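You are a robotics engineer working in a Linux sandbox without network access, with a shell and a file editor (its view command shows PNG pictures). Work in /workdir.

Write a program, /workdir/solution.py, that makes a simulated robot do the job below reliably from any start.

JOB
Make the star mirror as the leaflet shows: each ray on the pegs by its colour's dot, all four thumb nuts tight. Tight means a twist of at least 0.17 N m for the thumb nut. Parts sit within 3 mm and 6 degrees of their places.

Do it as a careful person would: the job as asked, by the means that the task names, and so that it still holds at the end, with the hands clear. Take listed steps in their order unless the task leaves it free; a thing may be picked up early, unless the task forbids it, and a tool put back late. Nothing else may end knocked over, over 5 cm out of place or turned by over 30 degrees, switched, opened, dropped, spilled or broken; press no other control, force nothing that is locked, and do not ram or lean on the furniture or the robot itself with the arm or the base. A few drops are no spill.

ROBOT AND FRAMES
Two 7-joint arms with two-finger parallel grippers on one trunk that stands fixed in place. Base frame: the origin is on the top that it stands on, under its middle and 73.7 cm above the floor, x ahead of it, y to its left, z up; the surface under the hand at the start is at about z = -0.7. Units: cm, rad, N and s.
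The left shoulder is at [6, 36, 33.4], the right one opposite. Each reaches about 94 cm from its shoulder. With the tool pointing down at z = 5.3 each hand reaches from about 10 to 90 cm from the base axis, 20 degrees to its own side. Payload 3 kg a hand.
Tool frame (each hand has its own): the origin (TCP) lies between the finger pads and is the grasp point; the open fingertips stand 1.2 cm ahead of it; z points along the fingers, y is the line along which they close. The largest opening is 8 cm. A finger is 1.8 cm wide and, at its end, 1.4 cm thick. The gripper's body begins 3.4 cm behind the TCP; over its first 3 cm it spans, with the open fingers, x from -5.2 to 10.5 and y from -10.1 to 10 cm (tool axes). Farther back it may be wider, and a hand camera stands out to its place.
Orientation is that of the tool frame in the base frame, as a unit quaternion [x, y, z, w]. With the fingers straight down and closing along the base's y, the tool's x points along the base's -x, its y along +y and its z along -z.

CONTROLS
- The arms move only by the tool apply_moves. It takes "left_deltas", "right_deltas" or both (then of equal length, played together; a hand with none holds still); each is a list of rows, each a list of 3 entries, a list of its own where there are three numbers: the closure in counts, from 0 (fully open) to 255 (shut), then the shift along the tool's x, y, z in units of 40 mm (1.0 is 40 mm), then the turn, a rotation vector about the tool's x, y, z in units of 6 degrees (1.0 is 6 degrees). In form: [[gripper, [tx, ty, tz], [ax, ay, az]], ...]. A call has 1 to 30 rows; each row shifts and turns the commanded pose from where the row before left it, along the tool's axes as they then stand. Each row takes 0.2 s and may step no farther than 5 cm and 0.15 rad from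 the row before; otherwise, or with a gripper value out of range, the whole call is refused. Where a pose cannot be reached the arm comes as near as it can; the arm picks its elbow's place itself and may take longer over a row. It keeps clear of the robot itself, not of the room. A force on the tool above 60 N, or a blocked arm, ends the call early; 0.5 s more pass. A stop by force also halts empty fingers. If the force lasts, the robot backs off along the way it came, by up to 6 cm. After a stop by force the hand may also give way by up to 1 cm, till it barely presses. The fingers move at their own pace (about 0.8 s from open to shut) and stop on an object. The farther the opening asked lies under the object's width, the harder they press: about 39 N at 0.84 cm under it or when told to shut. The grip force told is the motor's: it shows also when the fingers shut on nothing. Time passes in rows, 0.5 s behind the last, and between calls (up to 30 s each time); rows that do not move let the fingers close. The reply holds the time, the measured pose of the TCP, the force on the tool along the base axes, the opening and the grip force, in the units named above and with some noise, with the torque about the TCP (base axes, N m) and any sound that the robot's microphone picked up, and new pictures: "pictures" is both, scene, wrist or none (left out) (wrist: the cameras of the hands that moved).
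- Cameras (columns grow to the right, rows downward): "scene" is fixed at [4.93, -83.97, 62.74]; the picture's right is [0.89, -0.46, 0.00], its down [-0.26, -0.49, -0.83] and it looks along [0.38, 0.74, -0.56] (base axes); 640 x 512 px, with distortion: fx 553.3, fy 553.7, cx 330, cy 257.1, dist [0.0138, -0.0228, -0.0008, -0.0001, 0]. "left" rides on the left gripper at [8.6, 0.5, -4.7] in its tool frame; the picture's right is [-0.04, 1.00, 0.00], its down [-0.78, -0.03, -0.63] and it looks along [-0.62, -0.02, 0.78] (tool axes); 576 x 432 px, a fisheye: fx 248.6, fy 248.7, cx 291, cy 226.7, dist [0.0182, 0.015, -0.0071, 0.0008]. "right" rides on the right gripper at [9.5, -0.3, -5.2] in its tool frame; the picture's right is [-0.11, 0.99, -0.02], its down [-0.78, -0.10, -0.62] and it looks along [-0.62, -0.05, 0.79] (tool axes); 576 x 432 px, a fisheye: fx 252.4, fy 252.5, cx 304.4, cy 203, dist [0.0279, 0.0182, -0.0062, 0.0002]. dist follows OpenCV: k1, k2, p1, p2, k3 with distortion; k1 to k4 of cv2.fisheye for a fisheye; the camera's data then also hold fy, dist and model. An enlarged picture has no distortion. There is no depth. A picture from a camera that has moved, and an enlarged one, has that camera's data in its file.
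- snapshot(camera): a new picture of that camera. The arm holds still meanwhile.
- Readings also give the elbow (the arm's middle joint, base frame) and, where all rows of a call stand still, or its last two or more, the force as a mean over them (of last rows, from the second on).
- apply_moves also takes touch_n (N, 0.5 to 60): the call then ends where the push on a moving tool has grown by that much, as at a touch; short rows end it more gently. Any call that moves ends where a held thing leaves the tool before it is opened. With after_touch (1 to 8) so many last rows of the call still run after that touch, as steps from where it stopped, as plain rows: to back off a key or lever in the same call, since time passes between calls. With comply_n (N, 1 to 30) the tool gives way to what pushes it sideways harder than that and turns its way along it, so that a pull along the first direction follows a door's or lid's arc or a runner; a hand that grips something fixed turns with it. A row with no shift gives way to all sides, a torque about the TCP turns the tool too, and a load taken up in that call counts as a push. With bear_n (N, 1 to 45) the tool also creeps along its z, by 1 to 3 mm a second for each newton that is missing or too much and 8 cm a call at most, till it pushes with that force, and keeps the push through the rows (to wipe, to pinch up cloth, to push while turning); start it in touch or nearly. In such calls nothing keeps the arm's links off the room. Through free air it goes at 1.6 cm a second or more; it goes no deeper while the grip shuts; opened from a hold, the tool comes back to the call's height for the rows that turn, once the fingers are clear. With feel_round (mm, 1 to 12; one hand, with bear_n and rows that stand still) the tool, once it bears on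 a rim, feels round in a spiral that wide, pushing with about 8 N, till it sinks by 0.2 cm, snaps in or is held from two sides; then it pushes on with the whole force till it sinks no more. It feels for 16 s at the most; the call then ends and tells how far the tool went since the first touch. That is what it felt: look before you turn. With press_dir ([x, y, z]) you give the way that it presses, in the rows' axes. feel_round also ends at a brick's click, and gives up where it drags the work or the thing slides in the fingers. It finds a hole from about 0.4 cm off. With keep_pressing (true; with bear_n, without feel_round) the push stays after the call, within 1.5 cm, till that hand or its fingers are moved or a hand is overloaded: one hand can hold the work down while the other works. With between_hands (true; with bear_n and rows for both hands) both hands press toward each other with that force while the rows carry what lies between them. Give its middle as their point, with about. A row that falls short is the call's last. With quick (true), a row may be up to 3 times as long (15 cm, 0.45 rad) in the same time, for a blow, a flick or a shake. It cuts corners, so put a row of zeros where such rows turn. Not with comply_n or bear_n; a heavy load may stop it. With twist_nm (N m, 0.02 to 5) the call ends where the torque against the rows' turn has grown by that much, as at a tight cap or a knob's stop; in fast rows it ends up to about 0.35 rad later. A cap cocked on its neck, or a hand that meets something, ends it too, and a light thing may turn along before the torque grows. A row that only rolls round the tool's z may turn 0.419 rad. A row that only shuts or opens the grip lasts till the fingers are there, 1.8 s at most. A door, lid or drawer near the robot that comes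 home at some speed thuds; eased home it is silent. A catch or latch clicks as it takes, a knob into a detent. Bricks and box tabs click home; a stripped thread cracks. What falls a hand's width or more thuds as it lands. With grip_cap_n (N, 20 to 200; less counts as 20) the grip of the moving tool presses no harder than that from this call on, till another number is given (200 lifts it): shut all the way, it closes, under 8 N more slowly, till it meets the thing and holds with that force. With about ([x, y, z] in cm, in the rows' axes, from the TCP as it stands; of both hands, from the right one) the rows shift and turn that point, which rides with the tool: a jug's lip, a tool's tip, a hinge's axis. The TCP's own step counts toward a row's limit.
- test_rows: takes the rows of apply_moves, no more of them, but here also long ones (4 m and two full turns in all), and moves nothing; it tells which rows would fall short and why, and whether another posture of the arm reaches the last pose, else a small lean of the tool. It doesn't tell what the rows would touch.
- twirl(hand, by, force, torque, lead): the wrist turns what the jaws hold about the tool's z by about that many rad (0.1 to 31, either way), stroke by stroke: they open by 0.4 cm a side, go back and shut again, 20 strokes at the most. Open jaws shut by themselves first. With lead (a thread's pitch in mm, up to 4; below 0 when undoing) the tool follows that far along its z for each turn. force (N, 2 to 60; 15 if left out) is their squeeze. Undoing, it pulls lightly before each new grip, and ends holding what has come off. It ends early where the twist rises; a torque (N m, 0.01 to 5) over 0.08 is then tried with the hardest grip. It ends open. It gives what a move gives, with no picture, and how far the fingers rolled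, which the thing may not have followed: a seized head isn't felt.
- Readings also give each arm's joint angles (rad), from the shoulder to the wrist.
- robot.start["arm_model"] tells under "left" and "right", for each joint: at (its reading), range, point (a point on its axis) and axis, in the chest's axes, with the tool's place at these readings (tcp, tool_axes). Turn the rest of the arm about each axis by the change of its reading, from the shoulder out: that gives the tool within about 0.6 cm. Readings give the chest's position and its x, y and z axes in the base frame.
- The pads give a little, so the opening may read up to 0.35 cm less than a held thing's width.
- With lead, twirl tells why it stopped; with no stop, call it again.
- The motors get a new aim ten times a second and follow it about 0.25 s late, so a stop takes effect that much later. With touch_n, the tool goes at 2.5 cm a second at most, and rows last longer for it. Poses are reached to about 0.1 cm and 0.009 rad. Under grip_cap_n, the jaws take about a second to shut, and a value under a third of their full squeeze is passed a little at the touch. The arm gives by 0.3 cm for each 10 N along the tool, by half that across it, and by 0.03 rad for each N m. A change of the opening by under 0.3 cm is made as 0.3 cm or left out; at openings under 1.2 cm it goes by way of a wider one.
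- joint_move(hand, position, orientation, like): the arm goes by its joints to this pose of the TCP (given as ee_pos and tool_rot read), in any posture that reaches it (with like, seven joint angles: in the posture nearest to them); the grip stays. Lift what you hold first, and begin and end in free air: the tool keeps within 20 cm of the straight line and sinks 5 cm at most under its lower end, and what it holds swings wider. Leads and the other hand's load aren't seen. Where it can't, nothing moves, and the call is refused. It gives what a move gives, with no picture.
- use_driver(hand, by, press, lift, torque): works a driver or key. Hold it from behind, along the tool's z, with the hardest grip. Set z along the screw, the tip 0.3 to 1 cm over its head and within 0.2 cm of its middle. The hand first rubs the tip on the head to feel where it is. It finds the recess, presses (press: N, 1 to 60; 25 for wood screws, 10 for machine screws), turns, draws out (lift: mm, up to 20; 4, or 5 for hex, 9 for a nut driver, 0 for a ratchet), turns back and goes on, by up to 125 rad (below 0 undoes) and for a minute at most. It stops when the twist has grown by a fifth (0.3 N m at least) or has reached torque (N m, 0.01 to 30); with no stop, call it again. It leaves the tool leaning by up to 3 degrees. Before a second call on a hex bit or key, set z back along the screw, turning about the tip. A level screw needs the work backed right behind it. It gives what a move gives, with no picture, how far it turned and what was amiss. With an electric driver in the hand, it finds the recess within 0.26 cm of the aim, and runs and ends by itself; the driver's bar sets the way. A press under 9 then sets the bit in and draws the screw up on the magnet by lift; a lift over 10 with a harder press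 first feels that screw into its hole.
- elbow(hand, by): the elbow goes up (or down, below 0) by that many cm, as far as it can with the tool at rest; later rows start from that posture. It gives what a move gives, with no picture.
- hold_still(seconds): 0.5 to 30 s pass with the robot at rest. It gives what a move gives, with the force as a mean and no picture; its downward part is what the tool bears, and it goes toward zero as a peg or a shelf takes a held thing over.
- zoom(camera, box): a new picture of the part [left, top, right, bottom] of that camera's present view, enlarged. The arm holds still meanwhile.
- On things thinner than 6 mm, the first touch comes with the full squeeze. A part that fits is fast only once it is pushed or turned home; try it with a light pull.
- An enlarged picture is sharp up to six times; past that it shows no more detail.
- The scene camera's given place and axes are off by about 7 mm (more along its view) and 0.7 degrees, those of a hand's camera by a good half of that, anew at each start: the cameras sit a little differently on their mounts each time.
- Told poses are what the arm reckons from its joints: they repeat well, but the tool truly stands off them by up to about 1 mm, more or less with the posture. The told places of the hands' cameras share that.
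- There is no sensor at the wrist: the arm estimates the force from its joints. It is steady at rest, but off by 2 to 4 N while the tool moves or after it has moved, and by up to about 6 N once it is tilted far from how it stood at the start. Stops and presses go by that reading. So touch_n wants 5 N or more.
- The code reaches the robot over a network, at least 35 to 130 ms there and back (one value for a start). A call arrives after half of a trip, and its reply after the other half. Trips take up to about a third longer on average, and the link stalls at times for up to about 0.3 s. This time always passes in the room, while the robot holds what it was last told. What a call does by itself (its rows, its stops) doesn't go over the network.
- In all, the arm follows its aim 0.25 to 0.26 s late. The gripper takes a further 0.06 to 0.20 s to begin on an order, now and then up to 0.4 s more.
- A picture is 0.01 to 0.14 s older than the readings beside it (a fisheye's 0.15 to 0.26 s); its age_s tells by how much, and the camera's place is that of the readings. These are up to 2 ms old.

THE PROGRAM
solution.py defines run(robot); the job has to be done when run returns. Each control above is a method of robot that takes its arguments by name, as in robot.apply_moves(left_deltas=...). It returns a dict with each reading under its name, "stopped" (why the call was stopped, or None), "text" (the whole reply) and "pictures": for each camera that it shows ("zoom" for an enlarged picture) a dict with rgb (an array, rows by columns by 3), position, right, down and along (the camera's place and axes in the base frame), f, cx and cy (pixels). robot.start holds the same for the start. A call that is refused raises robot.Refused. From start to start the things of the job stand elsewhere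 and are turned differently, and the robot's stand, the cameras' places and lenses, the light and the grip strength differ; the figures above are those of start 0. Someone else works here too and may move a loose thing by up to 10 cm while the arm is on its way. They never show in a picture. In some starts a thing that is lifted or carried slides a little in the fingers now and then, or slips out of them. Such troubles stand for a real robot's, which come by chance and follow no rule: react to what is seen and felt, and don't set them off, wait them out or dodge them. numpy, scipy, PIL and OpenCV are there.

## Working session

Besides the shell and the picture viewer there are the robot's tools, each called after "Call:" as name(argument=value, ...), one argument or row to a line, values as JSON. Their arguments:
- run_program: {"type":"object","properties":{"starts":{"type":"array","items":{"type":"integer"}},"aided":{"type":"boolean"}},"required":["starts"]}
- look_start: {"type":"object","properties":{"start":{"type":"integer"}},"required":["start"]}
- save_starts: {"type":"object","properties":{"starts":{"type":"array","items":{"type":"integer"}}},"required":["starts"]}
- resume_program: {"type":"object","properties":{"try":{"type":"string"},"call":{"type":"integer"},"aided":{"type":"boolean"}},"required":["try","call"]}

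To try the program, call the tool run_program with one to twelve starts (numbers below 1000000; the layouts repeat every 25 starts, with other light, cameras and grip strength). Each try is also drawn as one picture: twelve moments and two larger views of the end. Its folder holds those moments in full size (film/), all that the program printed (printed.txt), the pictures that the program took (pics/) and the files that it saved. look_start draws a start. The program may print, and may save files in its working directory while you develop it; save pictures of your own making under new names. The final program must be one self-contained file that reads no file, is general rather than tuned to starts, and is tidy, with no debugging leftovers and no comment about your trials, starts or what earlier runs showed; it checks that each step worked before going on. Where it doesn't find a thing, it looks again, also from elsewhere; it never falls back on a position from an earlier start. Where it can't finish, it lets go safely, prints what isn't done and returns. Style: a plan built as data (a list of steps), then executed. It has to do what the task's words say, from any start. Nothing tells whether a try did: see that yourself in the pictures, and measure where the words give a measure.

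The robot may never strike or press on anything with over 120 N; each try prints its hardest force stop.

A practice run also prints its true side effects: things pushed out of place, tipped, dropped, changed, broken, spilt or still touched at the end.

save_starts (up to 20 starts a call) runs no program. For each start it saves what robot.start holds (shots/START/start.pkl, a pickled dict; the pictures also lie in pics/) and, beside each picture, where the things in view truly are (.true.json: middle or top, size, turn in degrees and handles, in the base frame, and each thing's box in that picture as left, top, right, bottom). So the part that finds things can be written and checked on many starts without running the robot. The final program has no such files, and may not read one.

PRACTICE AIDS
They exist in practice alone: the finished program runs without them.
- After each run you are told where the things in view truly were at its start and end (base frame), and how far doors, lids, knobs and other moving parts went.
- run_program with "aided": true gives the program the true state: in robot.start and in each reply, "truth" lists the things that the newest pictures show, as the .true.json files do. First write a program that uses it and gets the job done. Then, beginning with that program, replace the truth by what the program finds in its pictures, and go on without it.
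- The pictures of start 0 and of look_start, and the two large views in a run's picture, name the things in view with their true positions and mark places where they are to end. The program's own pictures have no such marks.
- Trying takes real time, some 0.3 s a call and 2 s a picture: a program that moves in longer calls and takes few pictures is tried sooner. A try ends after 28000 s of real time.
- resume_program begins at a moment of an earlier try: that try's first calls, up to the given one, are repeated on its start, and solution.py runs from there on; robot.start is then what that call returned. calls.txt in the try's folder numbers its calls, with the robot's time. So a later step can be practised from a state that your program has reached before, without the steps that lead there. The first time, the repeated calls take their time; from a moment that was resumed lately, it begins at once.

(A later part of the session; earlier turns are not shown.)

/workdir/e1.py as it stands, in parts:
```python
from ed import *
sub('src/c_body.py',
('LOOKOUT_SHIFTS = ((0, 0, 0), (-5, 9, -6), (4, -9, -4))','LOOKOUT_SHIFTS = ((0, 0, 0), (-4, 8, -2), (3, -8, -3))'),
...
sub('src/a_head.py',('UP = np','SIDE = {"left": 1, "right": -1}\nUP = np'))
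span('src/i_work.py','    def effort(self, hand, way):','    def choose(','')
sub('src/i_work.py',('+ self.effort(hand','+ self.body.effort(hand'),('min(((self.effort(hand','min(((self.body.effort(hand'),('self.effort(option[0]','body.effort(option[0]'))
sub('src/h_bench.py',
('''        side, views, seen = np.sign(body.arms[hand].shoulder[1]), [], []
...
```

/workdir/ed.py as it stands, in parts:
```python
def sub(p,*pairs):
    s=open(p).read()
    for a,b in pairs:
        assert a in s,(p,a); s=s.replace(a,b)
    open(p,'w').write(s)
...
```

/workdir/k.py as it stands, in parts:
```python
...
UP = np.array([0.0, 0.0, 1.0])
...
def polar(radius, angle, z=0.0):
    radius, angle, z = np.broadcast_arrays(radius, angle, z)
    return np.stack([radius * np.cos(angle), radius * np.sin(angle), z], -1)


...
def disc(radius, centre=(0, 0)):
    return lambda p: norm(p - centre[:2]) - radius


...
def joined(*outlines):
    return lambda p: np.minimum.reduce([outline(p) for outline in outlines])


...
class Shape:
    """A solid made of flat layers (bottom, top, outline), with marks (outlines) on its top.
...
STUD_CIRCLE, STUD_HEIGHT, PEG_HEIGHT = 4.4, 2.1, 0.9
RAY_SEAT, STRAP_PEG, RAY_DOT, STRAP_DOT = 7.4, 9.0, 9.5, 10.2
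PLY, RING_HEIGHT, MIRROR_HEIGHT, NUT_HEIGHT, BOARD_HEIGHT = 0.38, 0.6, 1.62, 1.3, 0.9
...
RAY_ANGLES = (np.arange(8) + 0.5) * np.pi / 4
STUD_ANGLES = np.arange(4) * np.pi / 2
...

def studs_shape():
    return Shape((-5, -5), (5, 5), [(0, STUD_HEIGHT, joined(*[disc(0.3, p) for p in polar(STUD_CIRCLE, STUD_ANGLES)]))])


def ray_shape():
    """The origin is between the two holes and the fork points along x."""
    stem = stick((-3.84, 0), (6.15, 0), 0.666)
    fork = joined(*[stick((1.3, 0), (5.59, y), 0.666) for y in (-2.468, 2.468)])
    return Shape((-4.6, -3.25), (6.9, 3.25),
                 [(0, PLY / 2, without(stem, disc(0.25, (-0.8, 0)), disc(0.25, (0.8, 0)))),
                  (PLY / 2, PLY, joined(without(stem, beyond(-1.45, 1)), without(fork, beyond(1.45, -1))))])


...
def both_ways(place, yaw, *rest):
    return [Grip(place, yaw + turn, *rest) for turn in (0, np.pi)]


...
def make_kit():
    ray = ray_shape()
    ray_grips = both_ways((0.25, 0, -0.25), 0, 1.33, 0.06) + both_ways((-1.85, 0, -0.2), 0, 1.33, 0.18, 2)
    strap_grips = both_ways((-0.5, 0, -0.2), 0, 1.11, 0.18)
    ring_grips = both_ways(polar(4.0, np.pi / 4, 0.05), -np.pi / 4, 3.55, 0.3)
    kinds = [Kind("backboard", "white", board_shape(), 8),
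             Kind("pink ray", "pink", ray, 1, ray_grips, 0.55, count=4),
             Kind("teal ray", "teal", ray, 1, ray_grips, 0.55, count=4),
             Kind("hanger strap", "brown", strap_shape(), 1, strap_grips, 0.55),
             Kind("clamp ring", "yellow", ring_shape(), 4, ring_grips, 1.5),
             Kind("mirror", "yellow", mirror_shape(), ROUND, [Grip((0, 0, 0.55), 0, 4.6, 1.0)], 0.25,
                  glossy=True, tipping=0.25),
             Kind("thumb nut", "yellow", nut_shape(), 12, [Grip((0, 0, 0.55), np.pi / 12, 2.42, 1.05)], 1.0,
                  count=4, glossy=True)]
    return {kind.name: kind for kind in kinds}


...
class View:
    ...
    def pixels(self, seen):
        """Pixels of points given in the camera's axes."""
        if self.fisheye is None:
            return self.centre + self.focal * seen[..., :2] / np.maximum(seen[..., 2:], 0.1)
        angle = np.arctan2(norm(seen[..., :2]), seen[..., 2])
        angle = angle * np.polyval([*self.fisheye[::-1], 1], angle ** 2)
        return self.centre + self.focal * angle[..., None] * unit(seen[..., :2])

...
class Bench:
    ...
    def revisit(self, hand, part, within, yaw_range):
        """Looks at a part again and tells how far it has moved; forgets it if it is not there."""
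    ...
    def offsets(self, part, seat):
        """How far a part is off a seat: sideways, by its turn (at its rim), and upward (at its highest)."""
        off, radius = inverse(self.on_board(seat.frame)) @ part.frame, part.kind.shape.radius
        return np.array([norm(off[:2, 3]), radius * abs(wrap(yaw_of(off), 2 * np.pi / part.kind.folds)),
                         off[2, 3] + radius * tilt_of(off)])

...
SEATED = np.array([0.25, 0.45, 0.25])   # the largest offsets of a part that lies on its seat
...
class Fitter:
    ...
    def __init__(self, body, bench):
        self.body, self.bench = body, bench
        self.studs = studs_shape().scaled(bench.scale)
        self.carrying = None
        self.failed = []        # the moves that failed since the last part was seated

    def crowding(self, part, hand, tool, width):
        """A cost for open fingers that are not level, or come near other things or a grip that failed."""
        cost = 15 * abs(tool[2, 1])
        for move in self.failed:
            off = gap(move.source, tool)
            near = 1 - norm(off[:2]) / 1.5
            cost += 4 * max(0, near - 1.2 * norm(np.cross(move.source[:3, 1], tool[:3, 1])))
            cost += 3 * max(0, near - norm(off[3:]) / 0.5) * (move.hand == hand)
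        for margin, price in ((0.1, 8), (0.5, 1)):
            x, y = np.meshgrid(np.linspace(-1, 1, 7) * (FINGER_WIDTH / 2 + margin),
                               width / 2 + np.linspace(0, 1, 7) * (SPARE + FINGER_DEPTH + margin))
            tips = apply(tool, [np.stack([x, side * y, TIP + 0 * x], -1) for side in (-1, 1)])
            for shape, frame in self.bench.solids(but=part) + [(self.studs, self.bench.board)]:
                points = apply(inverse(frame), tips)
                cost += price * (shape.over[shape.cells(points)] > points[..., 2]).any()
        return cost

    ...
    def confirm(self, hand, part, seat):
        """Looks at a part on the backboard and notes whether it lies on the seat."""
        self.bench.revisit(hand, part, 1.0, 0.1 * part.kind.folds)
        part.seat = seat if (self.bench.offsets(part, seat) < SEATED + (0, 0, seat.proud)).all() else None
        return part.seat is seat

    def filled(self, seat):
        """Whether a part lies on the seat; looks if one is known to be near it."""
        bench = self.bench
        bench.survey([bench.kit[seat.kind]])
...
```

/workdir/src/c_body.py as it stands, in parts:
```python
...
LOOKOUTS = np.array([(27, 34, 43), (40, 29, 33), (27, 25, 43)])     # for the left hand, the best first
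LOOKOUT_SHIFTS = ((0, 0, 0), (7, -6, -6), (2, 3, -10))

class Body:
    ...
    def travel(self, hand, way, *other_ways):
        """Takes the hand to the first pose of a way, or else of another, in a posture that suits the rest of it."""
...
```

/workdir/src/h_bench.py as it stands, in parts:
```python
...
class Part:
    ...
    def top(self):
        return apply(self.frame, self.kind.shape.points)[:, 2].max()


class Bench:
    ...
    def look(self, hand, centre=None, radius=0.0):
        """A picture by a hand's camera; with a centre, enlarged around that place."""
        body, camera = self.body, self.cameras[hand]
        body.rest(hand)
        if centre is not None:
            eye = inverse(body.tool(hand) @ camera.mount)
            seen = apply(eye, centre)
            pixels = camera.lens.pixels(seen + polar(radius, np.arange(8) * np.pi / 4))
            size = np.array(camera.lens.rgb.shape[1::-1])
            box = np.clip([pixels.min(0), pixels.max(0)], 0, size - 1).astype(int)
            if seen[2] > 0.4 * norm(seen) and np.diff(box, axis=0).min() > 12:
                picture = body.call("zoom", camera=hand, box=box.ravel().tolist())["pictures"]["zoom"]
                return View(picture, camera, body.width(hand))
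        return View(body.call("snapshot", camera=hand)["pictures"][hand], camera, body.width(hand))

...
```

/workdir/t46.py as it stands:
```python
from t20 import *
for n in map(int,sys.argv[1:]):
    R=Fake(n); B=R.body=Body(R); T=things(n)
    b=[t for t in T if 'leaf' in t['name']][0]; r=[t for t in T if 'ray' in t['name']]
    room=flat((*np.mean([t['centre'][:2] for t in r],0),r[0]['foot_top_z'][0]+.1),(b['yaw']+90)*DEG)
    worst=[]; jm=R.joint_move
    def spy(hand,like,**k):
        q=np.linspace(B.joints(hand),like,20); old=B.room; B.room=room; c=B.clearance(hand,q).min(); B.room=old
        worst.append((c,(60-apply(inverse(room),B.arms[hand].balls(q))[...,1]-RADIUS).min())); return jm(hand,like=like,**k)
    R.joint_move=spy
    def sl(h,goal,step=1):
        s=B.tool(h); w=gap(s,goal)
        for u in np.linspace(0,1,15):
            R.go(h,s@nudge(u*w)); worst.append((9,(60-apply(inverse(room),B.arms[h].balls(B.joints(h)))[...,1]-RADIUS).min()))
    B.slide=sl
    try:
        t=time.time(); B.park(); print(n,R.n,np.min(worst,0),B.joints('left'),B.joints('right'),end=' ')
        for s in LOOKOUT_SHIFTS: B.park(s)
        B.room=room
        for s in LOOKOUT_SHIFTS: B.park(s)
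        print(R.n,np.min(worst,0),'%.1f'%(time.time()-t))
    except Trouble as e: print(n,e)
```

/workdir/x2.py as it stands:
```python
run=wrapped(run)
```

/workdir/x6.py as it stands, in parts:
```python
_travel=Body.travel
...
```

```bash
cd /workdir && python3 - <<'E'
from ed import *
sub('src/e_kit.py',('''def studs_shape():
    return Shape((-5, -5), (5, 5), [(0, STUD_HEIGHT, joined(*[disc(0.3, p) for p in polar(STUD_CIRCLE, STUD_ANGLES)]))])
''','''def pins_shape():
    """The studs and pegs that stand on the backboard."""
    studs = [disc(0.3, p) for p in polar(STUD_CIRCLE, STUD_ANGLES)]
    pegs = [disc(0.25, p) for by in (-RAY_HOLE, RAY_HOLE) for p in polar(RAY_SEAT + by, RAY_ANGLES)]
    pegs.append(disc(0.25, (STRAP_PEG, 0)))
    return Shape((-10, -10), (10, 10), [(0, STUD_HEIGHT, joined(*studs)), (0, PEG_HEIGHT, joined(*pegs))])
'''),
('RAY_SEAT, STRAP_PEG, RAY_DOT, STRAP_DOT = 7.4, 9.0','RAY_SEAT, RAY_HOLE, STRAP_PEG, RAY_DOT, STRAP_DOT = 7.4, 0.8, 9.0'),
('disc(0.25, (-0.8, 0)), disc(0.25, (0.8, 0))','disc(0.25, (-RAY_HOLE, 0)), disc(0.25, (RAY_HOLE, 0))'),
('''    ray_grips = both_ways((0.25, 0, -0.25), 0, 1.33, 0.06) + both_ways((-1.85, 0, -0.2), 0, 1.33, 0.18, 2)
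    strap_grips = both_ways((-0.5, 0, -0.2), 0, 1.11, 0.18)
''','''    ray_grips = (both_ways((0.25, 0, -0.25), 0, 1.33, 0.06) + both_ways((-1.85, 0, -0.2), 0, 1.33, 0.18, 2)
                 + both_ways((5.5, 0, -0.05), 0, 6.27, 0.22, 5))
    strap_grips = (both_ways((-0.5, 0, -0.2), 0, 1.11, 0.18) + both_ways((1.5, 0, -0.05), 0, 1.11, 0.18, 4)
                   + both_ways((3.9, 0, -0.05), 0, 2.4, 0.18, 5))
'''))
sub('src/i_work.py',('self.studs = studs_shape()','self.pins = pins_shape()'),('[(self.studs, self','[(self.pins, self'),
('''        """Looks at a part on the backboard and notes whether it lies on the seat."""
        self.bench.revisit(hand, part, 1.0, 0.1 * part.kind.folds)
        part.seat = seat if (self.bench.offsets(part, seat) < SEATED + (0, 0, seat.proud)).all() else None
''','''        """Looks at a part on the backboard and notes whether it lies on the seat.

        A second look, which is from farther off, tells the height less well.
        """
        self.bench.revisit(hand, part, 1.0, 0.1 * part.kind.folds)
        limits = SEATED + (seat.proud + 0.12 * (part.seat is seat)) * UP
        part.seat = seat if (self.bench.offsets(part, seat) < limits).all() else None
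'''))
E
./build.sh dev.py x2.py; python3 -c "
from k import *
import time; t=time.time(); pins_shape(); print(time.time()-t)"; cat x6.py; sed -n 20,50p runs/038_start17/log.txt | cut -c1-160
```

```text
0.9057040214538574
_travel=Body.travel
DROP=dict(seen=set(),P=dict(ray=.3,strap=.5,mirror=.4,ring=.5,nut=.35))
def travel(self,hand,way):
    f=sys._getframe(1)
    if f.f_code.co_name=='insert':
        seat=f.f_locals['seat']; rng=DROP.setdefault('rng',np.random.default_rng(int(self.robot.start['left_ee_pos'][2]*100)))
        if id(seat) not in DROP['seen']:
            DROP['seen'].add(id(seat)); u,s=rng.random(),rng.choice([0,.3,.5,.7,1])
            if u<DROP['P'][seat.kind.split()[-1]]:
                a=self.tool(hand); g=gap(a,way[0])
                if s:
                    try: _travel(self,hand,[way[0] if s==1 else pose(a[:3,3]+s*(way[0][:3,3]-a[:3,3]),way[0][:3,:3])])
                    except Trouble: pass
                say('ODD DROP',seat,s,self.tool(hand))
                self.open_to(hand,self.width(hand)+.8); self.open_to(hand,0); raise Trouble('the held thing left the tool')
    return _travel(self,hand,way)
Body.travel=travel
 board #63 0.95 [-0.   -0.02 -0.02  0.02] 
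 -> [pink teal pink teal pink teal pink teal]
survey  [pink ray teal ray hanger strap clamp ring mirror] @81 #64
 locate #69 pink ray <47.69 -31.09 0.84 y29.8 t0.0> -> S0.82<47.36 -31.02 1.29 y28.5 t0.3> d [-0.25  0.22  0.45 -0.06 -0.25 -1.23] 0.1s
 locate #70 teal ray <34.71 -23.75 0.84 y-170.4 t0.0> -> S0.85<34.47 -23.71 1.46 y-167.6 t0.7> d [ 0.23 -0.08  0.62 -0.65 -0.04  2.73] 0.1s
 locate #71 teal ray <46.71 -21.73 0.84 y-1.8 t0.0> -> S0.79<46.54 -21.86 1.34 y2.8 t0.2> d [-0.16 -0.13  0.5   0.17 -0.04  4.6 ] 1.6s
 locate #72 teal ray <35.05 -31.13 0.84 y-159.8 t0.0> -> S0.90<35.04 -31.41 1.49 y-164.5 t0.4> d [ 0.11  0.25  0.65  0.24 -0.26 -4.65] 0.1s
 locate #73 hanger strap <55.29 -19.11 0.84 y94.9 t0.0> -> S0.30<55.05 -20.44 1.49 y103.5 t34.0> d [ -1.31   0.35   0.65 -32.47  -9.47   6.22] 1.5s
 locate #74 hanger strap <55.58 -20.97 0.84 y94.9 t0.0> -> S0.30<55.45 -20.43 0.94 y97.7 t34.2> d [  0.54   0.08   0.1  -34.     1.07   3.33] 1.3s
 locate #75 hanger strap <54.95 -16.88 0.84 y-77.5 t0.0> -> S0.30<54.00 -16.64 2.11 y-75.1 t36.4> d [-0.44 -0.88  1.27 35.21  8.61 -0.26] 1.4s
 locate #76 clamp ring <50.02 -39.20 0.84 y-1.8 t0.0> -> S0.91<49.67 -39.15 1.46 y0.6 t0.0> d [-0.35  0.05  0.62  0.03 -0.02  2.34] 0.4s
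 locate #77 mirror <37.60 -45.76 0.84 y8.7 t0.0> -> S0.81<37.71 -46.09 0.68 y8.7 t0.6> d [ 0.06 -0.34 -0.16 -0.34 -0.49 -0.  ] 0.1s
 locate #81 pink ray <27.87 20.91 0.84 y-172.2 t0.0> -> S0.78<27.85 20.69 1.28 y-176.7 t0.8> d [ 0.05  0.22  0.44  0.69  0.35 -4.48] 1.6s
 locate #82 pink ray <26.38 11.34 0.84 y19.2 t0.0> -> S0.73<26.35 11.79 1.30 y14.9 t0.4> d [ 0.12  0.44  0.46 -0.26  0.32 -4.32] 1.6s
 locate #83 pink ray <41.83 22.83 0.84 y-170.4 t0.0> -> S0.77<41.58 23.10 1.30 y-166.2 t0.5> d [ 0.21 -0.31  0.46  0.53  0.12  4.19] 1.7s
 locate #84 teal ray <43.05 14.87 0.84 y-170.4 t0.0> -> S0.77<42.80 15.19 1.30 y-165.5 t0.3> d [ 0.19 -0.35  0.46  0.27  0.13  4.83] 1.8s
 locate #85 hanger strap <39.19 32.05 0.84 y8.7 t0.0> -> S0.83<39.11 32.04 1.33 y8.7 t0.5> d [-0.09 -0.    0.49  0.3  -0.36 -0.05] 0.1s
survey  [thumb nut] @97 #85
 locate #87 thumb nut <50.67 -27.11 0.84 y-10.4 t0.0> -> S0.40<50.63 -27.14 0.71 y-18.2 t16.5> d [ -0.04  -0.04  -0.13 -11.32  11.95  -6.49] 1.1s
 locate #88 thumb nut <54.10 -39.96 0.84 y-10.4 t0.0> -> S0.38<53.74 -39.15 1.44 y10.0 t14.1> d [ -0.5    0.73   0.6   -4.5  -13.35  19.47] 1.1s
 locate #89 thumb nut <44.00 -30.64 0.84 y-10.4 t0.0> -> S0.43<42.88 -30.71 2.62 y-33.0 t31.5> d [ -1.09  -0.27   1.78  -8.42  30.36 -18.33] 1.1s
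 locate #91 thumb nut <25.85 34.73 0.84 y-10.4 t0.0> -> S0.93<25.84 34.64 0.89 y-10.3 t2.1> d [ 0.   -0.09  0.05 -2.09  0.11  0.12] 0.1s
 locate #92 thumb nut <29.82 29.27 0.84 y27.8 t0.0> -> S0.91<29.83 29.22 0.85 y22.8 t0.3> d [-0.02 -0.05  0.01  0.11  0.29 -5.03] 0.1s
 locate #93 thumb nut <32.49 5.64 0.84 y-10.4 t0.0> -> S0.41<31.85 6.39 2.05 y-10.1 t36.0> d [-0.77  0.62  1.21 22.69 27.69 -5.4 ] 1.2s
 locate #95 thumb nut <45.60 -4.89 2.04 y8.7 t0.0> -> S0.37<46.09 -5.10 2.15 y13.7 t33.9> d [  0.45  -0.28   0.11 -33.7    1.44   5.66] 1.2s
 locate #96 thumb nut <38.17 10.90 2.04 y8.7 t0.0> -> S0.32<37.68 9.05 3.88 y26.0 t9.4> d [-0.77 -1.76  1.84 -7.84 -5.16 16.89] 1.1s
 locate #98 thumb nut <36.36 -45.56 0.84 y8.7 t0.0> -> S0.47<36.57 -45.50 -2.13 y21.8 t37.6> d [ 0.22  0.02 -2.97 24.95 27.87  6.2 ] 1.2s
 locate #102 thumb nut <6.85 0.05 0.14 y27.8 t0.0> -> S0.38<6.95 -0.52 -0.20 y43.0 t20.2> d [ -0.17  -0.55  -0.34 -20.1    1.65  15.64] 1.2s
 locate #103 thumb nut <6.58 3.14 0.14 y27.8 t0.0> -> S0.39<6.96 2.29 0.40 y39.1 t35.4> d [ -0.06  -0.93   0.26 -33.31  11.66  15.1 ] 1.2s
 locate #108 thumb nut <6.81 -1.71 -0.06 y8.7 t0.0> -> S0.29<6.77 -1.40 -0.53 y4.5 t4.0> d [ 0.01  0.32 -0.47  3.21 -2.34 -4.07] 1.2s
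 locate #109 thumb nut <6.63 1.50 -0.06 y27.8 t0.0> -> S0.29<6.80 2.00 0.42 y39.7 t49.0> d [  0.38   0.37   0.48  32.92 -36.35  21.72] 1.2s
```

```bash
cd /workdir && sed -n 50,58p runs/038_start17/log.txt | cut -c1-160; cat src/f_vision.py src/g_find.py; ls runs/038_start17/pics | sed -n 40,70p | tr '\n' ' '
```

```text
 locate #109 thumb nut <6.63 1.50 -0.06 y27.8 t0.0> -> S0.29<6.80 2.00 0.42 y39.7 t49.0> d [  0.38   0.37   0.48  32.92 -36.35  21.72] 1.2s
 locate #111 thumb nut <6.61 2.89 -0.06 y27.8 t0.0> -> S0.38<6.57 2.61 0.06 y24.7 t16.1> d [ -0.16  -0.23   0.12 -10.69  11.88  -1.93] 1.1s
 locate #112 thumb nut <-5.60 3.42 -0.06 y8.7 t0.0> -> S0.33<-6.06 3.61 -0.36 y19.6 t22.9> d [-0.43  0.26 -0.3  14.42 17.62  8.42] 1.1s
 locate #113 thumb nut <6.67 -0.24 -0.06 y8.7 t0.0> -> S0.37<7.05 -0.55 0.44 y-8.0 t34.4> d [  0.34  -0.37   0.5  -32.9  -10.08 -20.2 ] 1.1s
 locate #115 thumb nut <50.63 -26.80 0.84 y27.8 t0.0> -> S0.37<51.35 -28.36 1.27 y31.4 t44.2> d [ -0.09  -1.72   0.43 -43.85  -3.14   2.64] 0.2s
 locate #116 thumb nut <37.03 -43.83 0.84 y8.7 t0.0> -> S0.57<36.64 -44.01 0.48 y9.1 t8.1> d [-0.41 -0.12 -0.36 -5.92 -5.53  0.15] 0.2s
 locate #117 thumb nut <48.63 -34.94 0.84 y8.7 t0.0> -> S0.60<49.05 -35.80 1.60 y9.7 t48.7> d [  0.29  -0.91   0.76 -48.43  -1.8    0.27] 0.1s
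fit  pink ray at 22.5 @97 #117
 survey  [pink ray] @97 #117
# ---------------------------------------------------------------- seeing

HUES = {"pink": (336, 22), "teal": (186, 26), "brown": (22, 16), "yellow": (43, 19)}


class View:
    """A hand camera's picture, with the poses of the camera and of the tool that carries it."""

    def __init__(self, picture, camera, width):
        self.rgb = picture["rgb"].astype(np.float32)
        self.focal = np.array([picture["f"], picture.get("fy", picture["f"])])
        self.centre = np.array([picture["cx"], picture["cy"]]) - 0.5
        self.fisheye = picture.get("dist")
        self.camera, self.width = camera, width
        self.tool = camera.told(picture) @ inverse(camera.told_mount)
        self.soft = cv2.GaussianBlur(self.rgb, (0, 0), 0.7)
        self.tints = {}

    @property
    def frame(self):
        return self.tool @ self.camera.mount

    def pixels(self, seen):
        """Pixels of points given in the camera's axes."""
        if self.fisheye is None:
            return self.centre + self.focal * seen[..., :2] / np.maximum(seen[..., 2:], 0.1)
        angle = np.arctan2(norm(seen[..., :2]), seen[..., 2])
        angle = angle * np.polyval([*self.fisheye[::-1], 1], angle ** 2)
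        return self.centre + self.focal * angle[..., None] * unit(seen[..., :2])

    def project(self, points):
        return self.pixels(apply(inverse(self.frame), points))

    def shows(self, pixels, margin=3):
        inside = ((pixels > margin) & (pixels < np.array(self.rgb.shape[1::-1]) - 1 - margin)).all(-1)
        return inside if self.fisheye is None else inside & (norm(pixels - self.centre) < 265)

    def magnification(self, point):
        """Pixels to the cm, across the line of sight."""
        return norm(self.project(point + 0.1 * self.frame[:3, 0]) - self.project(point)) / 0.1

    @staticmethod
    def sample(image, pixels):
        return cv2.remap(image, np.clip(pixels, -9, 9999).astype(np.float32), None, cv2.INTER_LINEAR,
                         borderMode=cv2.BORDER_REPLICATE)

    def tint(self, colour):
        """How strongly each pixel shows a colour, from 0 to 1."""
        if colour not in self.tints:
            hue, depth, value = cv2.split(cv2.cvtColor(self.soft / self.camera.white + 2, cv2.COLOR_RGB2HSV))
            if colour == "white":
                self.tints[colour] = (1 - depth) * value / np.percentile(value, 98)
            else:
                middle, spread = HUES[colour]
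                self.tints[colour] = depth * np.clip((spread + 8 - np.abs(wrap(hue - middle, 360))) / 8, 0, 1)
        return self.tints[colour]

    def behind_hand(self, points):
        """Which points the gripper hides."""
        starts = apply(inverse(self.tool), points)
        ways, half = self.camera.mount[:3, 3] - starts, self.width / 2
        hidden = np.less(*box_span(starts, ways, (-3.3, -10.5, -12), (3.3, 10.5, -3.2)))
        for side in ((1, 1, 1), (1, -1, 1)):
            for low, high in (((-1.0, half - 0.08, -0.9), (1.0, half + 1.6, TIP + 0.1)),
                              ((-1.2, half + 0.4, -3.4), (1.2, half + 2.9, -0.3))):
                hidden |= np.less(*box_span(starts * side, ways * side, low, high))
        return hidden

    def hides(self, points, others):
        """Which points the gripper or other things, given as (shape, frame) pairs, hide."""
        hidden = self.behind_hand(points)
        for shape, frame in others:
            starts = apply(inverse(frame), points)
            hidden |= shape.stops(starts, apply(inverse(frame), self.frame[:3, 3]) - starts, 1)
        return hidden

    def outline(self, shape, frame, others=()):
        """The edge points of a shape that are in sight: points, pixels, normals and fades."""
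        points, normals, beside, fades = shape.facing(apply(inverse(frame), self.frame[:3, 3]))
        pixels, beside = self.project(apply(frame, points)), apply(frame, beside)
        along = self.project(apply(frame, points + 0.01 * np.cross(UP, normals))) - pixels
        across = unit(along[:, ::-1] * (1, -1))
        across *= np.where((across * (self.project(beside) - pixels)).sum(1) < 0, -1, 1)[:, None]
        clear = self.shows(pixels) & ~self.hides(beside, others)
        return points[clear], pixels[clear], across[clear], fades[clear]

    def edges(self, kind, frame, reach, others=()):
        """Pairs a thing's edge points with the picture's edges up to reach (cm) beside them."""
        points, pixels, across, fades = self.outline(kind.shape, frame, others)
        if not len(points):
            return Edges(self, points, pixels, across, np.zeros(0))
        span = np.clip(reach * self.magnification(apply(frame, kind.shape.middle)), 2.5, 40)
        offsets = np.arange(-np.ceil(span) - 3, np.ceil(span) + 3.1, 0.5)
        line = pixels[:, None] + offsets[:, None] * across[:, None]
        along = (across[:, ::-1] * (1, -1))[:, None]
        profile = np.mean([self.sample(self.soft, line + k * along) for k in (-2, -1, 0, 1, 2)], 0)
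        slope = norm(np.roll(profile, -2, 1) - np.roll(profile, 2, 1))
        strength = slope ** 2 / (slope ** 2 + (4 + 0.06 * profile.max(-1)) ** 2)
        tint = self.sample(self.tint(kind.colour), line)
        fading = fades[:, None] * (np.roll(tint, 5, 1) - np.roll(tint, -5, 1)) / 0.15
        strength *= np.where(fades[:, None], np.clip(fading, 0.45 if kind.glossy else 0.3, 1), 0.8)
        before, after = np.roll(slope, 1, 1), np.roll(slope, -1, 1)
        strength *= (slope > before) & (slope >= after) & (np.abs(offsets) <= span)
        pick = np.arange(len(points)), np.argmax(strength * np.exp(-(offsets / span) ** 2), 1)
        fine = 0.25 * (after - before)[pick] / np.maximum((2 * slope - before - after)[pick], 1e-6)
        found = pixels + (offsets[pick[1]] + np.clip(fine, -0.3, 0.3))[:, None] * across
        return Edges(self, points, found, across, np.where(strength[pick] > 0.12, strength[pick], 0))


@dataclass
class Edges:
    view: View
    points: np.ndarray
    pixels: np.ndarray
    across: np.ndarray
    weights: np.ndarray

    def misses(self, seen_as):
        """How many pixels each edge is off, for a pose of the thing in the camera's axes."""
        return ((self.view.pixels(apply(seen_as, self.points)) - self.pixels) * self.across).sum(1)


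class Camera:
    """A hand camera, whose told mount and colour cast are corrected on the backboard."""

    def __init__(self, picture, tool):
        self.told_mount = inverse(tool) @ self.told(picture)
        self.mount = self.told_mount
        self.white = np.ones(3, np.float32)
        self.lens = View(picture, self, 0)

    @staticmethod
    def told(picture):
        axes = np.array([picture["right"], picture["down"], picture["along"]]).T
        return pose(picture["position"], Rotation.from_matrix(axes).as_matrix())


# ---------------------------------------------------------------- finding things

SURE = 0.8                                          # a score that needs no second guess
LYING = np.array([2, 2, 0.3, 0.02, 0.02, 0.5])      # how far a pose may be off: shifts and turns
LOOSE = np.array([2, 2, 1.0, 0.3, 0.3, 0.5])


class Chart:
    """A view redrawn as a flat map of a plane, for matching outlines at every place at once."""

    def __init__(self, view, plane, half, cell):
        self.view, self.plane, self.cell = view, plane, cell
        self.half = np.ceil(np.broadcast_to(half, 2) / cell).astype(int)
        x, y = np.meshgrid(*[np.arange(-n, n + 1) * cell for n in self.half])
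        self.points = apply(plane, np.stack([x, y, 0 * x], -1))
        self.pixels = view.project(self.points)
        self.open = view.shows(self.pixels) & ~view.behind_hand(self.points)
        self.blur = max(0.4 * cell * view.magnification(plane[:3, 3]), 0.3)
        rgb = self.draw(view.soft)
        gx, gy = (cv2.Sobel(rgb, -1, *order) / 4 for order in ((1, 0), (0, 1)))
        energy = (gx * gx + gy * gy).sum(-1)
        strength = self.open / (energy + (4 + 0.08 * rgb.max(-1)) ** 2)
        field = np.stack([(gx * gx - gy * gy).sum(-1), 2 * (gx * gy).sum(-1)], -1) * strength[..., None]
        self.grain = cv2.GaussianBlur(field.astype(np.float32), (0, 0), 0.6)

    def draw(self, image):
        return self.view.sample(cv2.GaussianBlur(image, (0, 0), self.blur), self.pixels)

    def sweep(self, image, spots, values):
        """Sums values times the image at spots (cm), for every shift of the spots."""
        spots = np.rint(spots / self.cell).astype(int)
        size = np.abs(spots).max(0)
        stamp = np.zeros((*(2 * size[::-1] + 1), values.shape[1]), np.float32)
        np.add.at(stamp, tuple((spots + size).T[::-1]), values)
        return sum(cv2.filter2D(image[..., k], -1, stamp[..., k], borderType=cv2.BORDER_CONSTANT)
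                   for k in range(values.shape[1])) / len(spots)

    def matches(self, kind, frames, count, allowed, apart=0.0):
        """The best places for a thing turned like one of the frames: (score, frame) pairs."""
        shape, eye = kind.shape, apply(inverse(self.plane), self.view.frame[:3, 3])
        face = shape.face()
        tint = self.draw(self.view.tint(kind.colour))
        rise = np.stack([cv2.Sobel(tint, -1, *order) / 4 for order in ((1, 0), (0, 1))], -1)
        rise *= (self.open / np.hypot(norm(rise), 0.1))[..., None]
        tint = (np.minimum(tint / 0.35, 1) * self.open)[..., None]
        found, wanted = [], allowed(self.points)
        for frame in frames:
            def onto(points):
                points = apply(inverse(self.plane) @ frame, points)
                return (points - points[:, 2:] * (eye - points) / (eye - points)[:, 2:])[:, :2]

            points, normals, _, fades = shape.facing(apply(inverse(frame), self.view.frame[:3, 3]))
            spots = onto(points)
            x, y = unit(onto(points + 0.01 * np.cross(UP, normals)) - spots).T
            score = 0.6 * (self.sweep(self.grain, spots, np.c_[y * y - x * x, -2 * x * y])
                           + np.maximum(self.sweep(rise, spots, np.c_[-y * fades, x * fades]), 0))
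            if not kind.glossy:
                score *= self.sweep(tint, onto(face), np.ones((len(face), 1)))
            peaks = wanted & (score > 0.12) & (score == cv2.dilate(score, np.ones((7, 7))))
            for place, value in zip(self.points[peaks], score[peaks]):
                found.append((value, place, frame))
        best = []
        for value, place, frame in sorted(found, key=lambda f: -f[0]):
            if len(best) < count and all(norm(place - taken) >= apart for _, taken, _ in best):
                best.append((value, place, frame))
        return [(value, shifted(frame, place - self.plane[:3, 3])) for value, place, frame in best]


@dataclass
class Sighting:
    frame: np.ndarray
    score: float            # the share of its outline in sight that the picture confirms


def solve(misses, trust, start, spread, slack):
    """The unknowns that best bring edges onto their matches, heedless of those over slack pixels off."""
    unknowns = np.array(start)
    for _ in range(2):
        off = misses(unknowns)
        rates = np.stack([(misses(unknowns + step) - off) / 1e-4 for step in 1e-4 * np.eye(len(start))], 1)
        step = np.zeros(len(start))
        for _ in range(6):
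            weighed = rates.T * trust / (slack ** 2 + (off + rates @ step) ** 2)
            step = -np.linalg.solve(weighed @ rates + np.diag(spread ** -2), weighed @ off + unknowns / spread ** 2)
        unknowns += step
    return unknowns


def fit(kind, frame, view, spread, reaches, others=()):
    """Moves a thing's outline onto the edges in a view."""
    pivot = pose(kind.shape.middle)
    start, six = frame @ pivot, np.zeros(6)
    eye, size = inverse(view.frame) @ start, view.magnification(start[:3, 3])
    spread = np.r_[spread[:5], min(spread[5], 1 / kind.folds)]

    def misses(six):
        return edges.misses(eye @ nudge(six) @ inverse(pivot))

    for reach in reaches:
        edges = view.edges(kind, frame, reach, others)
        six = solve(misses, edges.weights, six, spread, max(0.7, 0.35 * reach * size))
        frame = start @ nudge(six) @ inverse(pivot)
    agree = np.sqrt(edges.weights) * (np.abs(misses(six)) < 0.7 + 0.015 * size)
    top = agree[edges.points[:, 2] > kind.shape.high[2] - 0.01]
    if top.sum() <= 0.15 * len(top):
        return Sighting(frame, 0)
    return Sighting(frame, agree.sum() / max(len(agree), 0.15 * len(kind.shape.points)))


def colour_share(kind, frame, view, others=()):
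    """How much of a thing's face shows its colour."""
    points = apply(frame, kind.shape.face())
    pixels = view.project(points)
    pixels = pixels[view.shows(pixels) & ~view.hides(points, others)]
    return (view.sample(view.tint(kind.colour), pixels[None]) > 0.2).mean() if len(pixels) else 0


def crown(kind):
    """The middle of a thing's top, in its own frame."""
    return np.array([*kind.shape.middle[:2], kind.shape.high[2]])


def elevation(frame, camera):
    """The sine of the angle at which a camera looks down on a thing."""
    return unit(apply(inverse(frame), camera[:3, 3]))[2]


def attitudes(kind, frame, cell, yaw_range, tilt=0.0):
    """The frame turned about the thing's crown in even steps, and tilted to all sides."""
    top, step = pose(crown(kind)), 4 * cell / kind.shape.radius
    steps = round(min(yaw_range, np.pi / kind.folds) / step)
    leans = polar(tilt, np.arange(8 if tilt else 1) * np.pi / 4)
    return [frame @ top @ nudge(np.r_[0, 0, 0, lean]) @ flat((0, 0, 0), k * step) @ inverse(top)
            for lean in leans for k in range(-steps, steps + 1)]


def locate(kind, frame, view, within, yaw_range, spread=LOOSE, tilts=(), others=()):
    """Finds a thing that is within some cm and rad of a pose, or else tilted or off in depth."""
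    cell = max(0.02 + 0.018 * kind.shape.radius, 1 / view.magnification(frame[:3, 3]))
    top = apply(frame, crown(kind))
    chart = Chart(view, pose(top), within + 1.3 * kind.shape.radius + kind.shape.high[2], cell)
    sight, best = unit(top - view.frame[:3, 3]), Sighting(frame, 0)

    def starts():
        guesses = [(0, 0)] + [(0, depth) for depth in (-0.7, 0.7) if tilts] + [(tilt, 0) for tilt in tilts]
        for tilt, depth in guesses:
            frames = attitudes(kind, shifted(frame, depth * sight), cell, yaw_range, tilt)
            yield from (start for _, start in chart.matches(kind, frames, 3, lambda p: norm(p - top) < within))
            if not tilt and not depth:
                yield frame

    for start in starts():
        sighting = fit(kind, start, view, spread, cell * np.array([4, 3, 2, 1.4, 1, 0.6]), others)
        if not kind.glossy:
            sighting.score *= min(1, colour_share(kind, sighting.frame, view, others) / 0.7)
        edge_on = elevation(sighting.frame, view.frame) < min(0.25, elevation(frame, view.frame) - 0.05)
        if sighting.score > best.score and not edge_on and abs(sighting.frame[2, 3] - frame[2, 3]) < 3 * spread[2]:
            best = sighting
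        if best.score > SURE:
            return best
    if kind.glossy:
        best.score += min(0.12, colour_share(kind, best.frame, view, others) / 2)
    return best


def spot(kind, view, plane, half, allowed):
    """Likely places of things of a kind that lie on a plane: (score, frame) pairs."""
    cell = 0.06 + 0.035 * kind.shape.radius
    chart = Chart(view, plane @ pose(crown(kind)), half, cell)
    return chart.matches(kind, attitudes(kind, plane, cell, np.pi), kind.count + 2, allowed, 1.8)


077_zoom.png 082_zoom.json 082_zoom.png 083_zoom.json 083_zoom.png 084_zoom.json 084_zoom.png 085_zoom.json 085_zoom.png 086_zoom.json 086_zoom.png 088_zoom.json 088_zoom.png 089_zoom.json 089_zoom.png 090_zoom.json 090_zoom.png 091_zoom.json 091_zoom.png 092_zoom.json 092_zoom.png 096_zoom.json 096_zoom.png 097_zoom.json 097_zoom.png 098_zoom.json 098_zoom.png 099_zoom.json 099_zoom.png 101_zoom.json 101_zoom.png 
```

```bash
cd /workdir && ls runs/038_start17/pics/*.png | xargs -n1 basename | sed -n 30,75p | tr '\n' ' '; sed -n 95,118p runs/038_start17/calls.txt | tr '\n' ';'; cat mont.py
```

```text
092_zoom.png 096_zoom.png 097_zoom.png 098_zoom.png 099_zoom.png 101_zoom.png 102_zoom.png 103_zoom.png 104_zoom.png 105_zoom.png 107_zoom.png 108_zoom.png 109_zoom.png 110_zoom.png 111_zoom.png 112_zoom.png 113_zoom.png 114_zoom.png 116_zoom.png 117_zoom.png 118_zoom.png 119_zoom.png 120_zoom.png 121_zoom.png 122_zoom.png 123_zoom.png 125_zoom.png 126_zoom.png 127_zoom.png 128_zoom.png 129_zoom.png 130_zoom.png 131_zoom.png 132_zoom.png 133_zoom.png 135_zoom.png 136_left.png 137_left.png 138_left.png 144_zoom.png 147_zoom.png 154_zoom.png 157_left.png 161_zoom.png 170_left.png 171_zoom.png 95 111.2 s zoom;96 112.5 s zoom;97 113.8 s zoom;98 114.1 s zoom;99 115.3 s zoom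;100 115.6 s zoom;101 115.9 s zoom;102 116.2 s zoom;103 117.5 s zoom;104 118.7 s zoom;105 119.0 s zoom;106 119.3 s zoom;107 119.6 s zoom;108 119.9 s zoom;109 121.2 s zoom;110 122.4 s zoom;111 122.7 s zoom;112 123.9 s zoom;113 125.1 s zoom;114 126.3 s zoom;115 126.6 s snapshot;116 126.9 s snapshot;117 127.3 s snapshot;118 129.1 s apply_moves;import sys,cv2,numpy as np
def mont(ims,cols=3,out='m.png',scale=1):
    ims=[cv2.imread(i) if isinstance(i,str) else i for i in ims]
    ims=[cv2.cvtColor(i,cv2.COLOR_GRAY2BGR) if i.ndim==2 else i for i in ims]
    if scale!=1: ims=[cv2.resize(i,None,fx=scale,fy=scale,interpolation=cv2.INTER_AREA if scale<1 else cv2.INTER_CUBIC) for i in ims]
    h=max(i.shape[0] for i in ims);w=max(i.shape[1] for i in ims)
    cols=min(cols,len(ims))
    rows=(len(ims)+cols-1)//cols
    M=np.zeros((rows*h,cols*w,3),np.uint8)
    for k,i in enumerate(ims): M[k//cols*h:k//cols*h+i.shape[0],k%cols*w:k%cols*w+i.shape[1]]=i
    cv2.imwrite(out,M)
if __name__=='__main__':
    mont(sys.argv[3:],int(sys.argv[1]),scale=float(sys.argv[2]))
```

```bash
cd /workdir/runs/038_start17 && python3 ../../mont.py 4 0.8 pics/{120,123,124,125,126,129,133}_zoom.png pics/136_left.png v0116.jpg v0117.jpg && mv m.png ../../
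```

```text
[ WARN:0@0.030] global loadsave.cpp:275 findDecoder imread_('pics/124_zoom.png'): can't open/read file: check file path/integrity
Traceback (most recent call last):
  File "/workdir/runs/038_start17/../../mont.py", line 13, in <module>
    mont(sys.argv[3:],int(sys.argv[1]),scale=float(sys.argv[2]))
    ~~~~^^^^^^^^^^^^^^^^^^^^^^^^^^^^^^^^^^^^^^^^^^^^^^^^^^^^^^^^
  File "/workdir/runs/038_start17/../../mont.py", line 4, in mont
    ims=[cv2.cvtColor(i,cv2.COLOR_GRAY2BGR) if i.ndim==2 else i for i in ims]
                                               ^^^^^^
AttributeError: 'NoneType' object has no attribute 'ndim'
```

View /workdir/m.png

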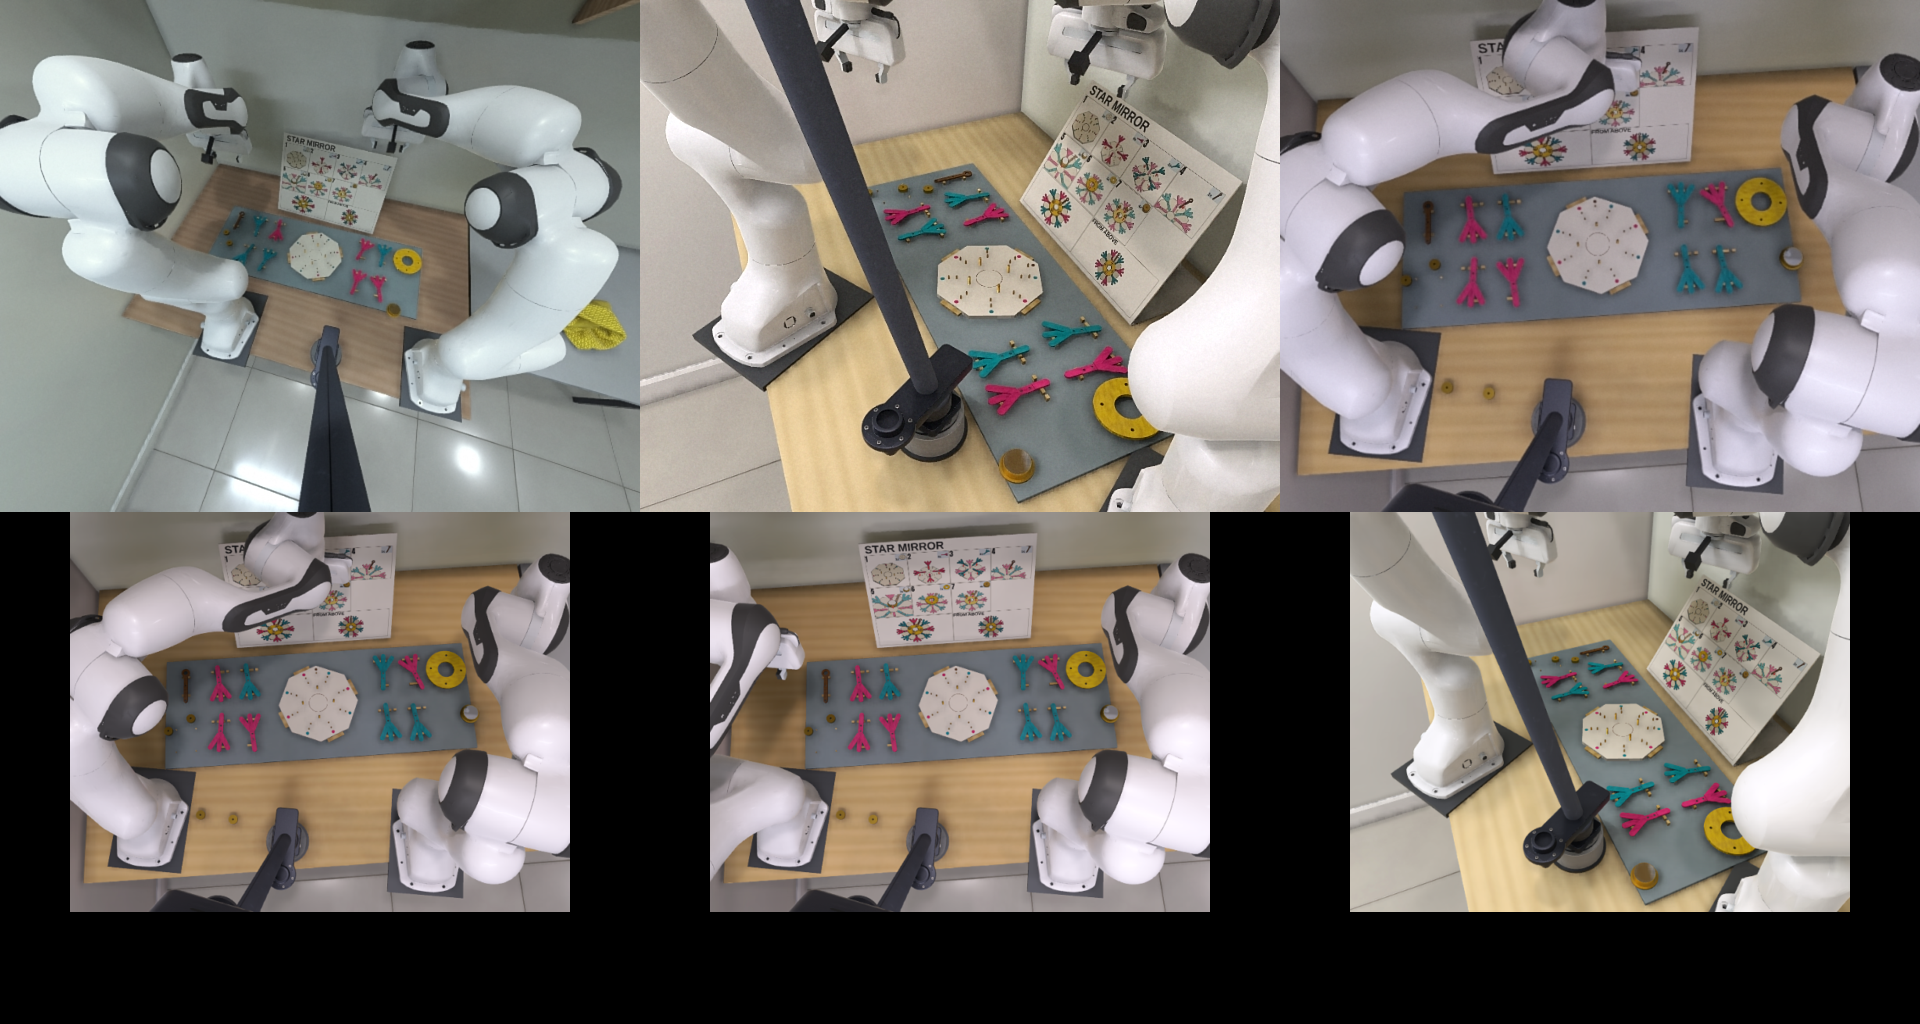

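```bash
cd /workdir/runs/038_start17 && python3 ../../mont.py 4 0.75 pics/{120,122,126,127,131,135}_zoom.png v0116.jpg v0117.jpg && mv m.png ../../
```

```text
(no output)
```

View /workdir/m.png

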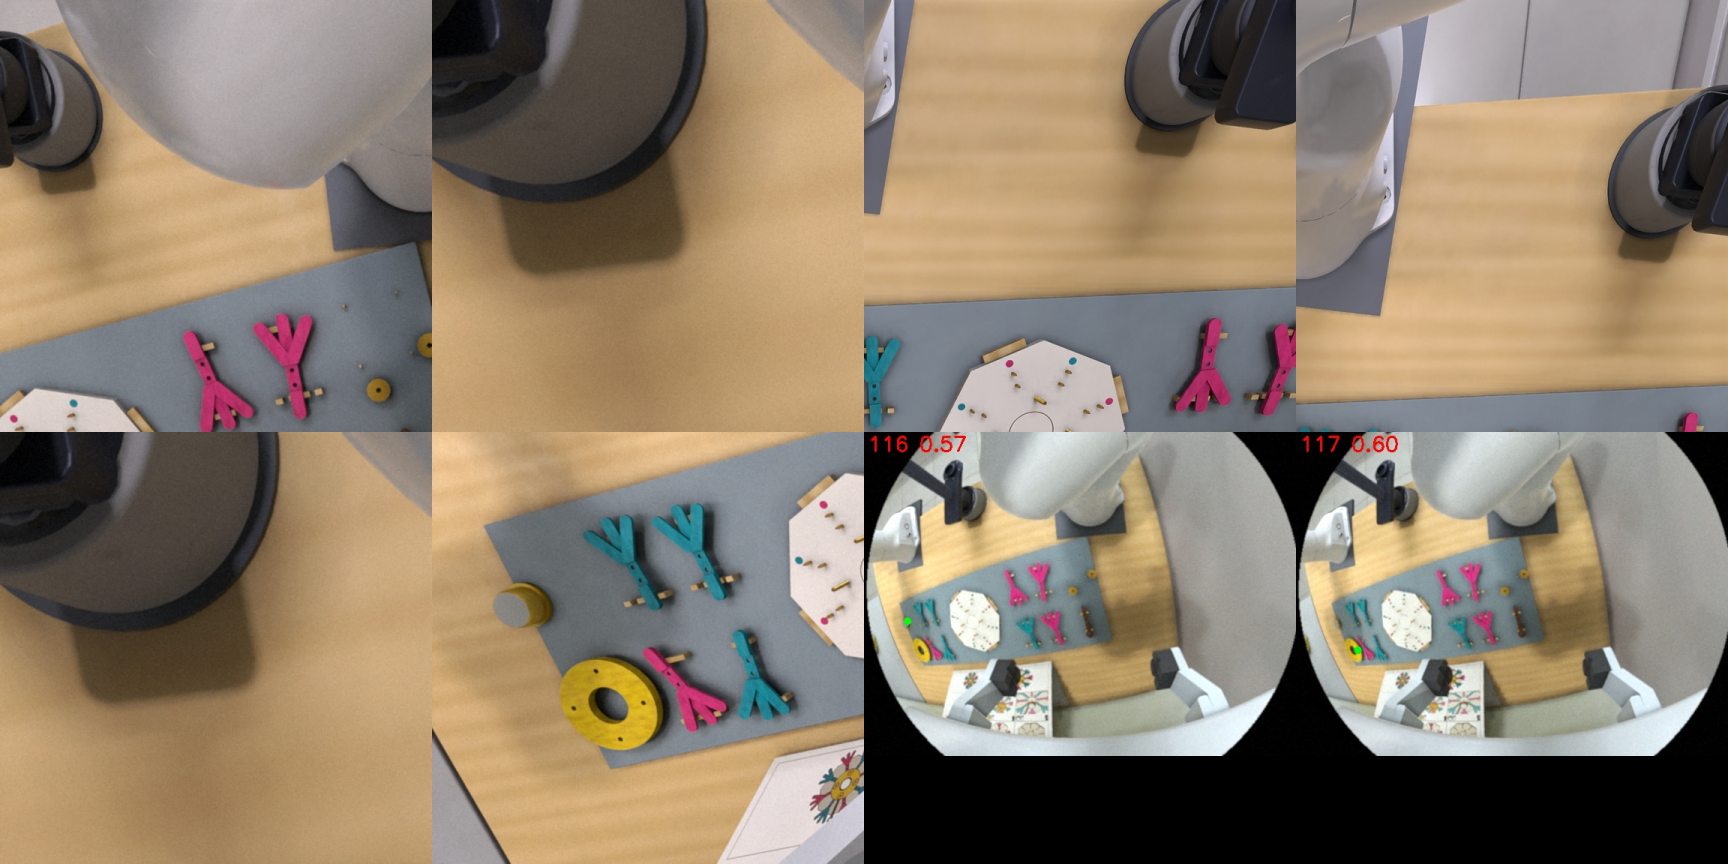

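```bash
cd /workdir && python3 - <<'E'
from ed import *
sub('src/h_bench.py',('''            box = np.clip([pixels.min(0), pixels.max(0)], 0, size - 1).astype(int)
''','''            pad = np.maximum(0, 10 - np.ptp(pixels, axis=0) / 2)
            box = np.clip([pixels.min(0) - pad, pixels.max(0) + pad], 0, size - 1).astype(int)
'''))
sub('src/g_find.py',('''    if top.sum() <= 0.15 * len(top):
''','''    if top.sum() <= 0.15 * len(top) or size * kind.shape.radius < SPECK:
'''),
('''LYING = np''','''SPECK = 8                                           # pixels; a thing of a smaller radius cannot be made out
LYING = np'''))
sub('src/c_body.py',('(7, -6, -6)','(5, -13, -6)'))
sub('x6.py',('def travel(self,hand,way):','def travel(self,hand,way,*o):'),('    return _travel(self,hand,way)','    return _travel(self,hand,way,*o)'))
E
./build.sh dev.py x2.py; python3 t46.py $(seq 0 17) | cut -c1-20,100-
```

```text
0 3 [-0.13  5.66] [- 0.27] 13 [-0.13  5.66] 0.6
1 2 [ 0.42 19.4 ] [- 0.27] 12 [ 0.42 19.4 ] 0.5
2 3 [-0.09 10.44] [- 0.27] 13 [-0.09  9.94] 0.6
3 2 [ 0.44 10.98] [- 0.27] 12 [ 0.44 10.98] 0.6
4 2 [ 0.1  19.38] [- 0.27] 12 [ 0.1 17.1] 0.5
5 2 [ 0.34 14.08] [- 0.27] 12 [ 0.34 14.08] 0.5
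6 3 [-0.01 13.77] [- 0.27] 13 [-0.01 13.77] 0.6
7 3 [ 0.   24.93] [- 0.27] 13 [ 0.   20.75] 0.6
8 2 [0.35 4.7 ] [-0..27] 12 [0.35 4.7 ] 0.5
9 2 [ 0.11 12.08] [- 0.27] 12 [ 0.11 12.08] 0.5
10 3 [ 0.4  24.13] [  0.27] 13 [ 0.4  20.61] 0.6
11 2 [ 0.35 13.26] [  0.27] 12 [ 0.35 13.26] 0.5
12 2 [ 0.18 16.87] [  0.27] 12 [ 0.18 15.56] 0.5
13 3 [ 0.06 13.17] [  0.27] 13 [ 0.06 13.17] 0.5
14 2 [ 0.24 10.62] [  0.27] 12 [ 0.24 10.62] 0.6
15 2 [ 0.18 25.06] [  0.27] 12 [ 0.18 21.27] 0.6
16 2 [ 0.32 11.49] [  0.27] 12 [ 0.32 11.49] 0.5
17 3 [-0.03  1.97] [ -0.13] 13 [-0.03  1.97] 0.5
```

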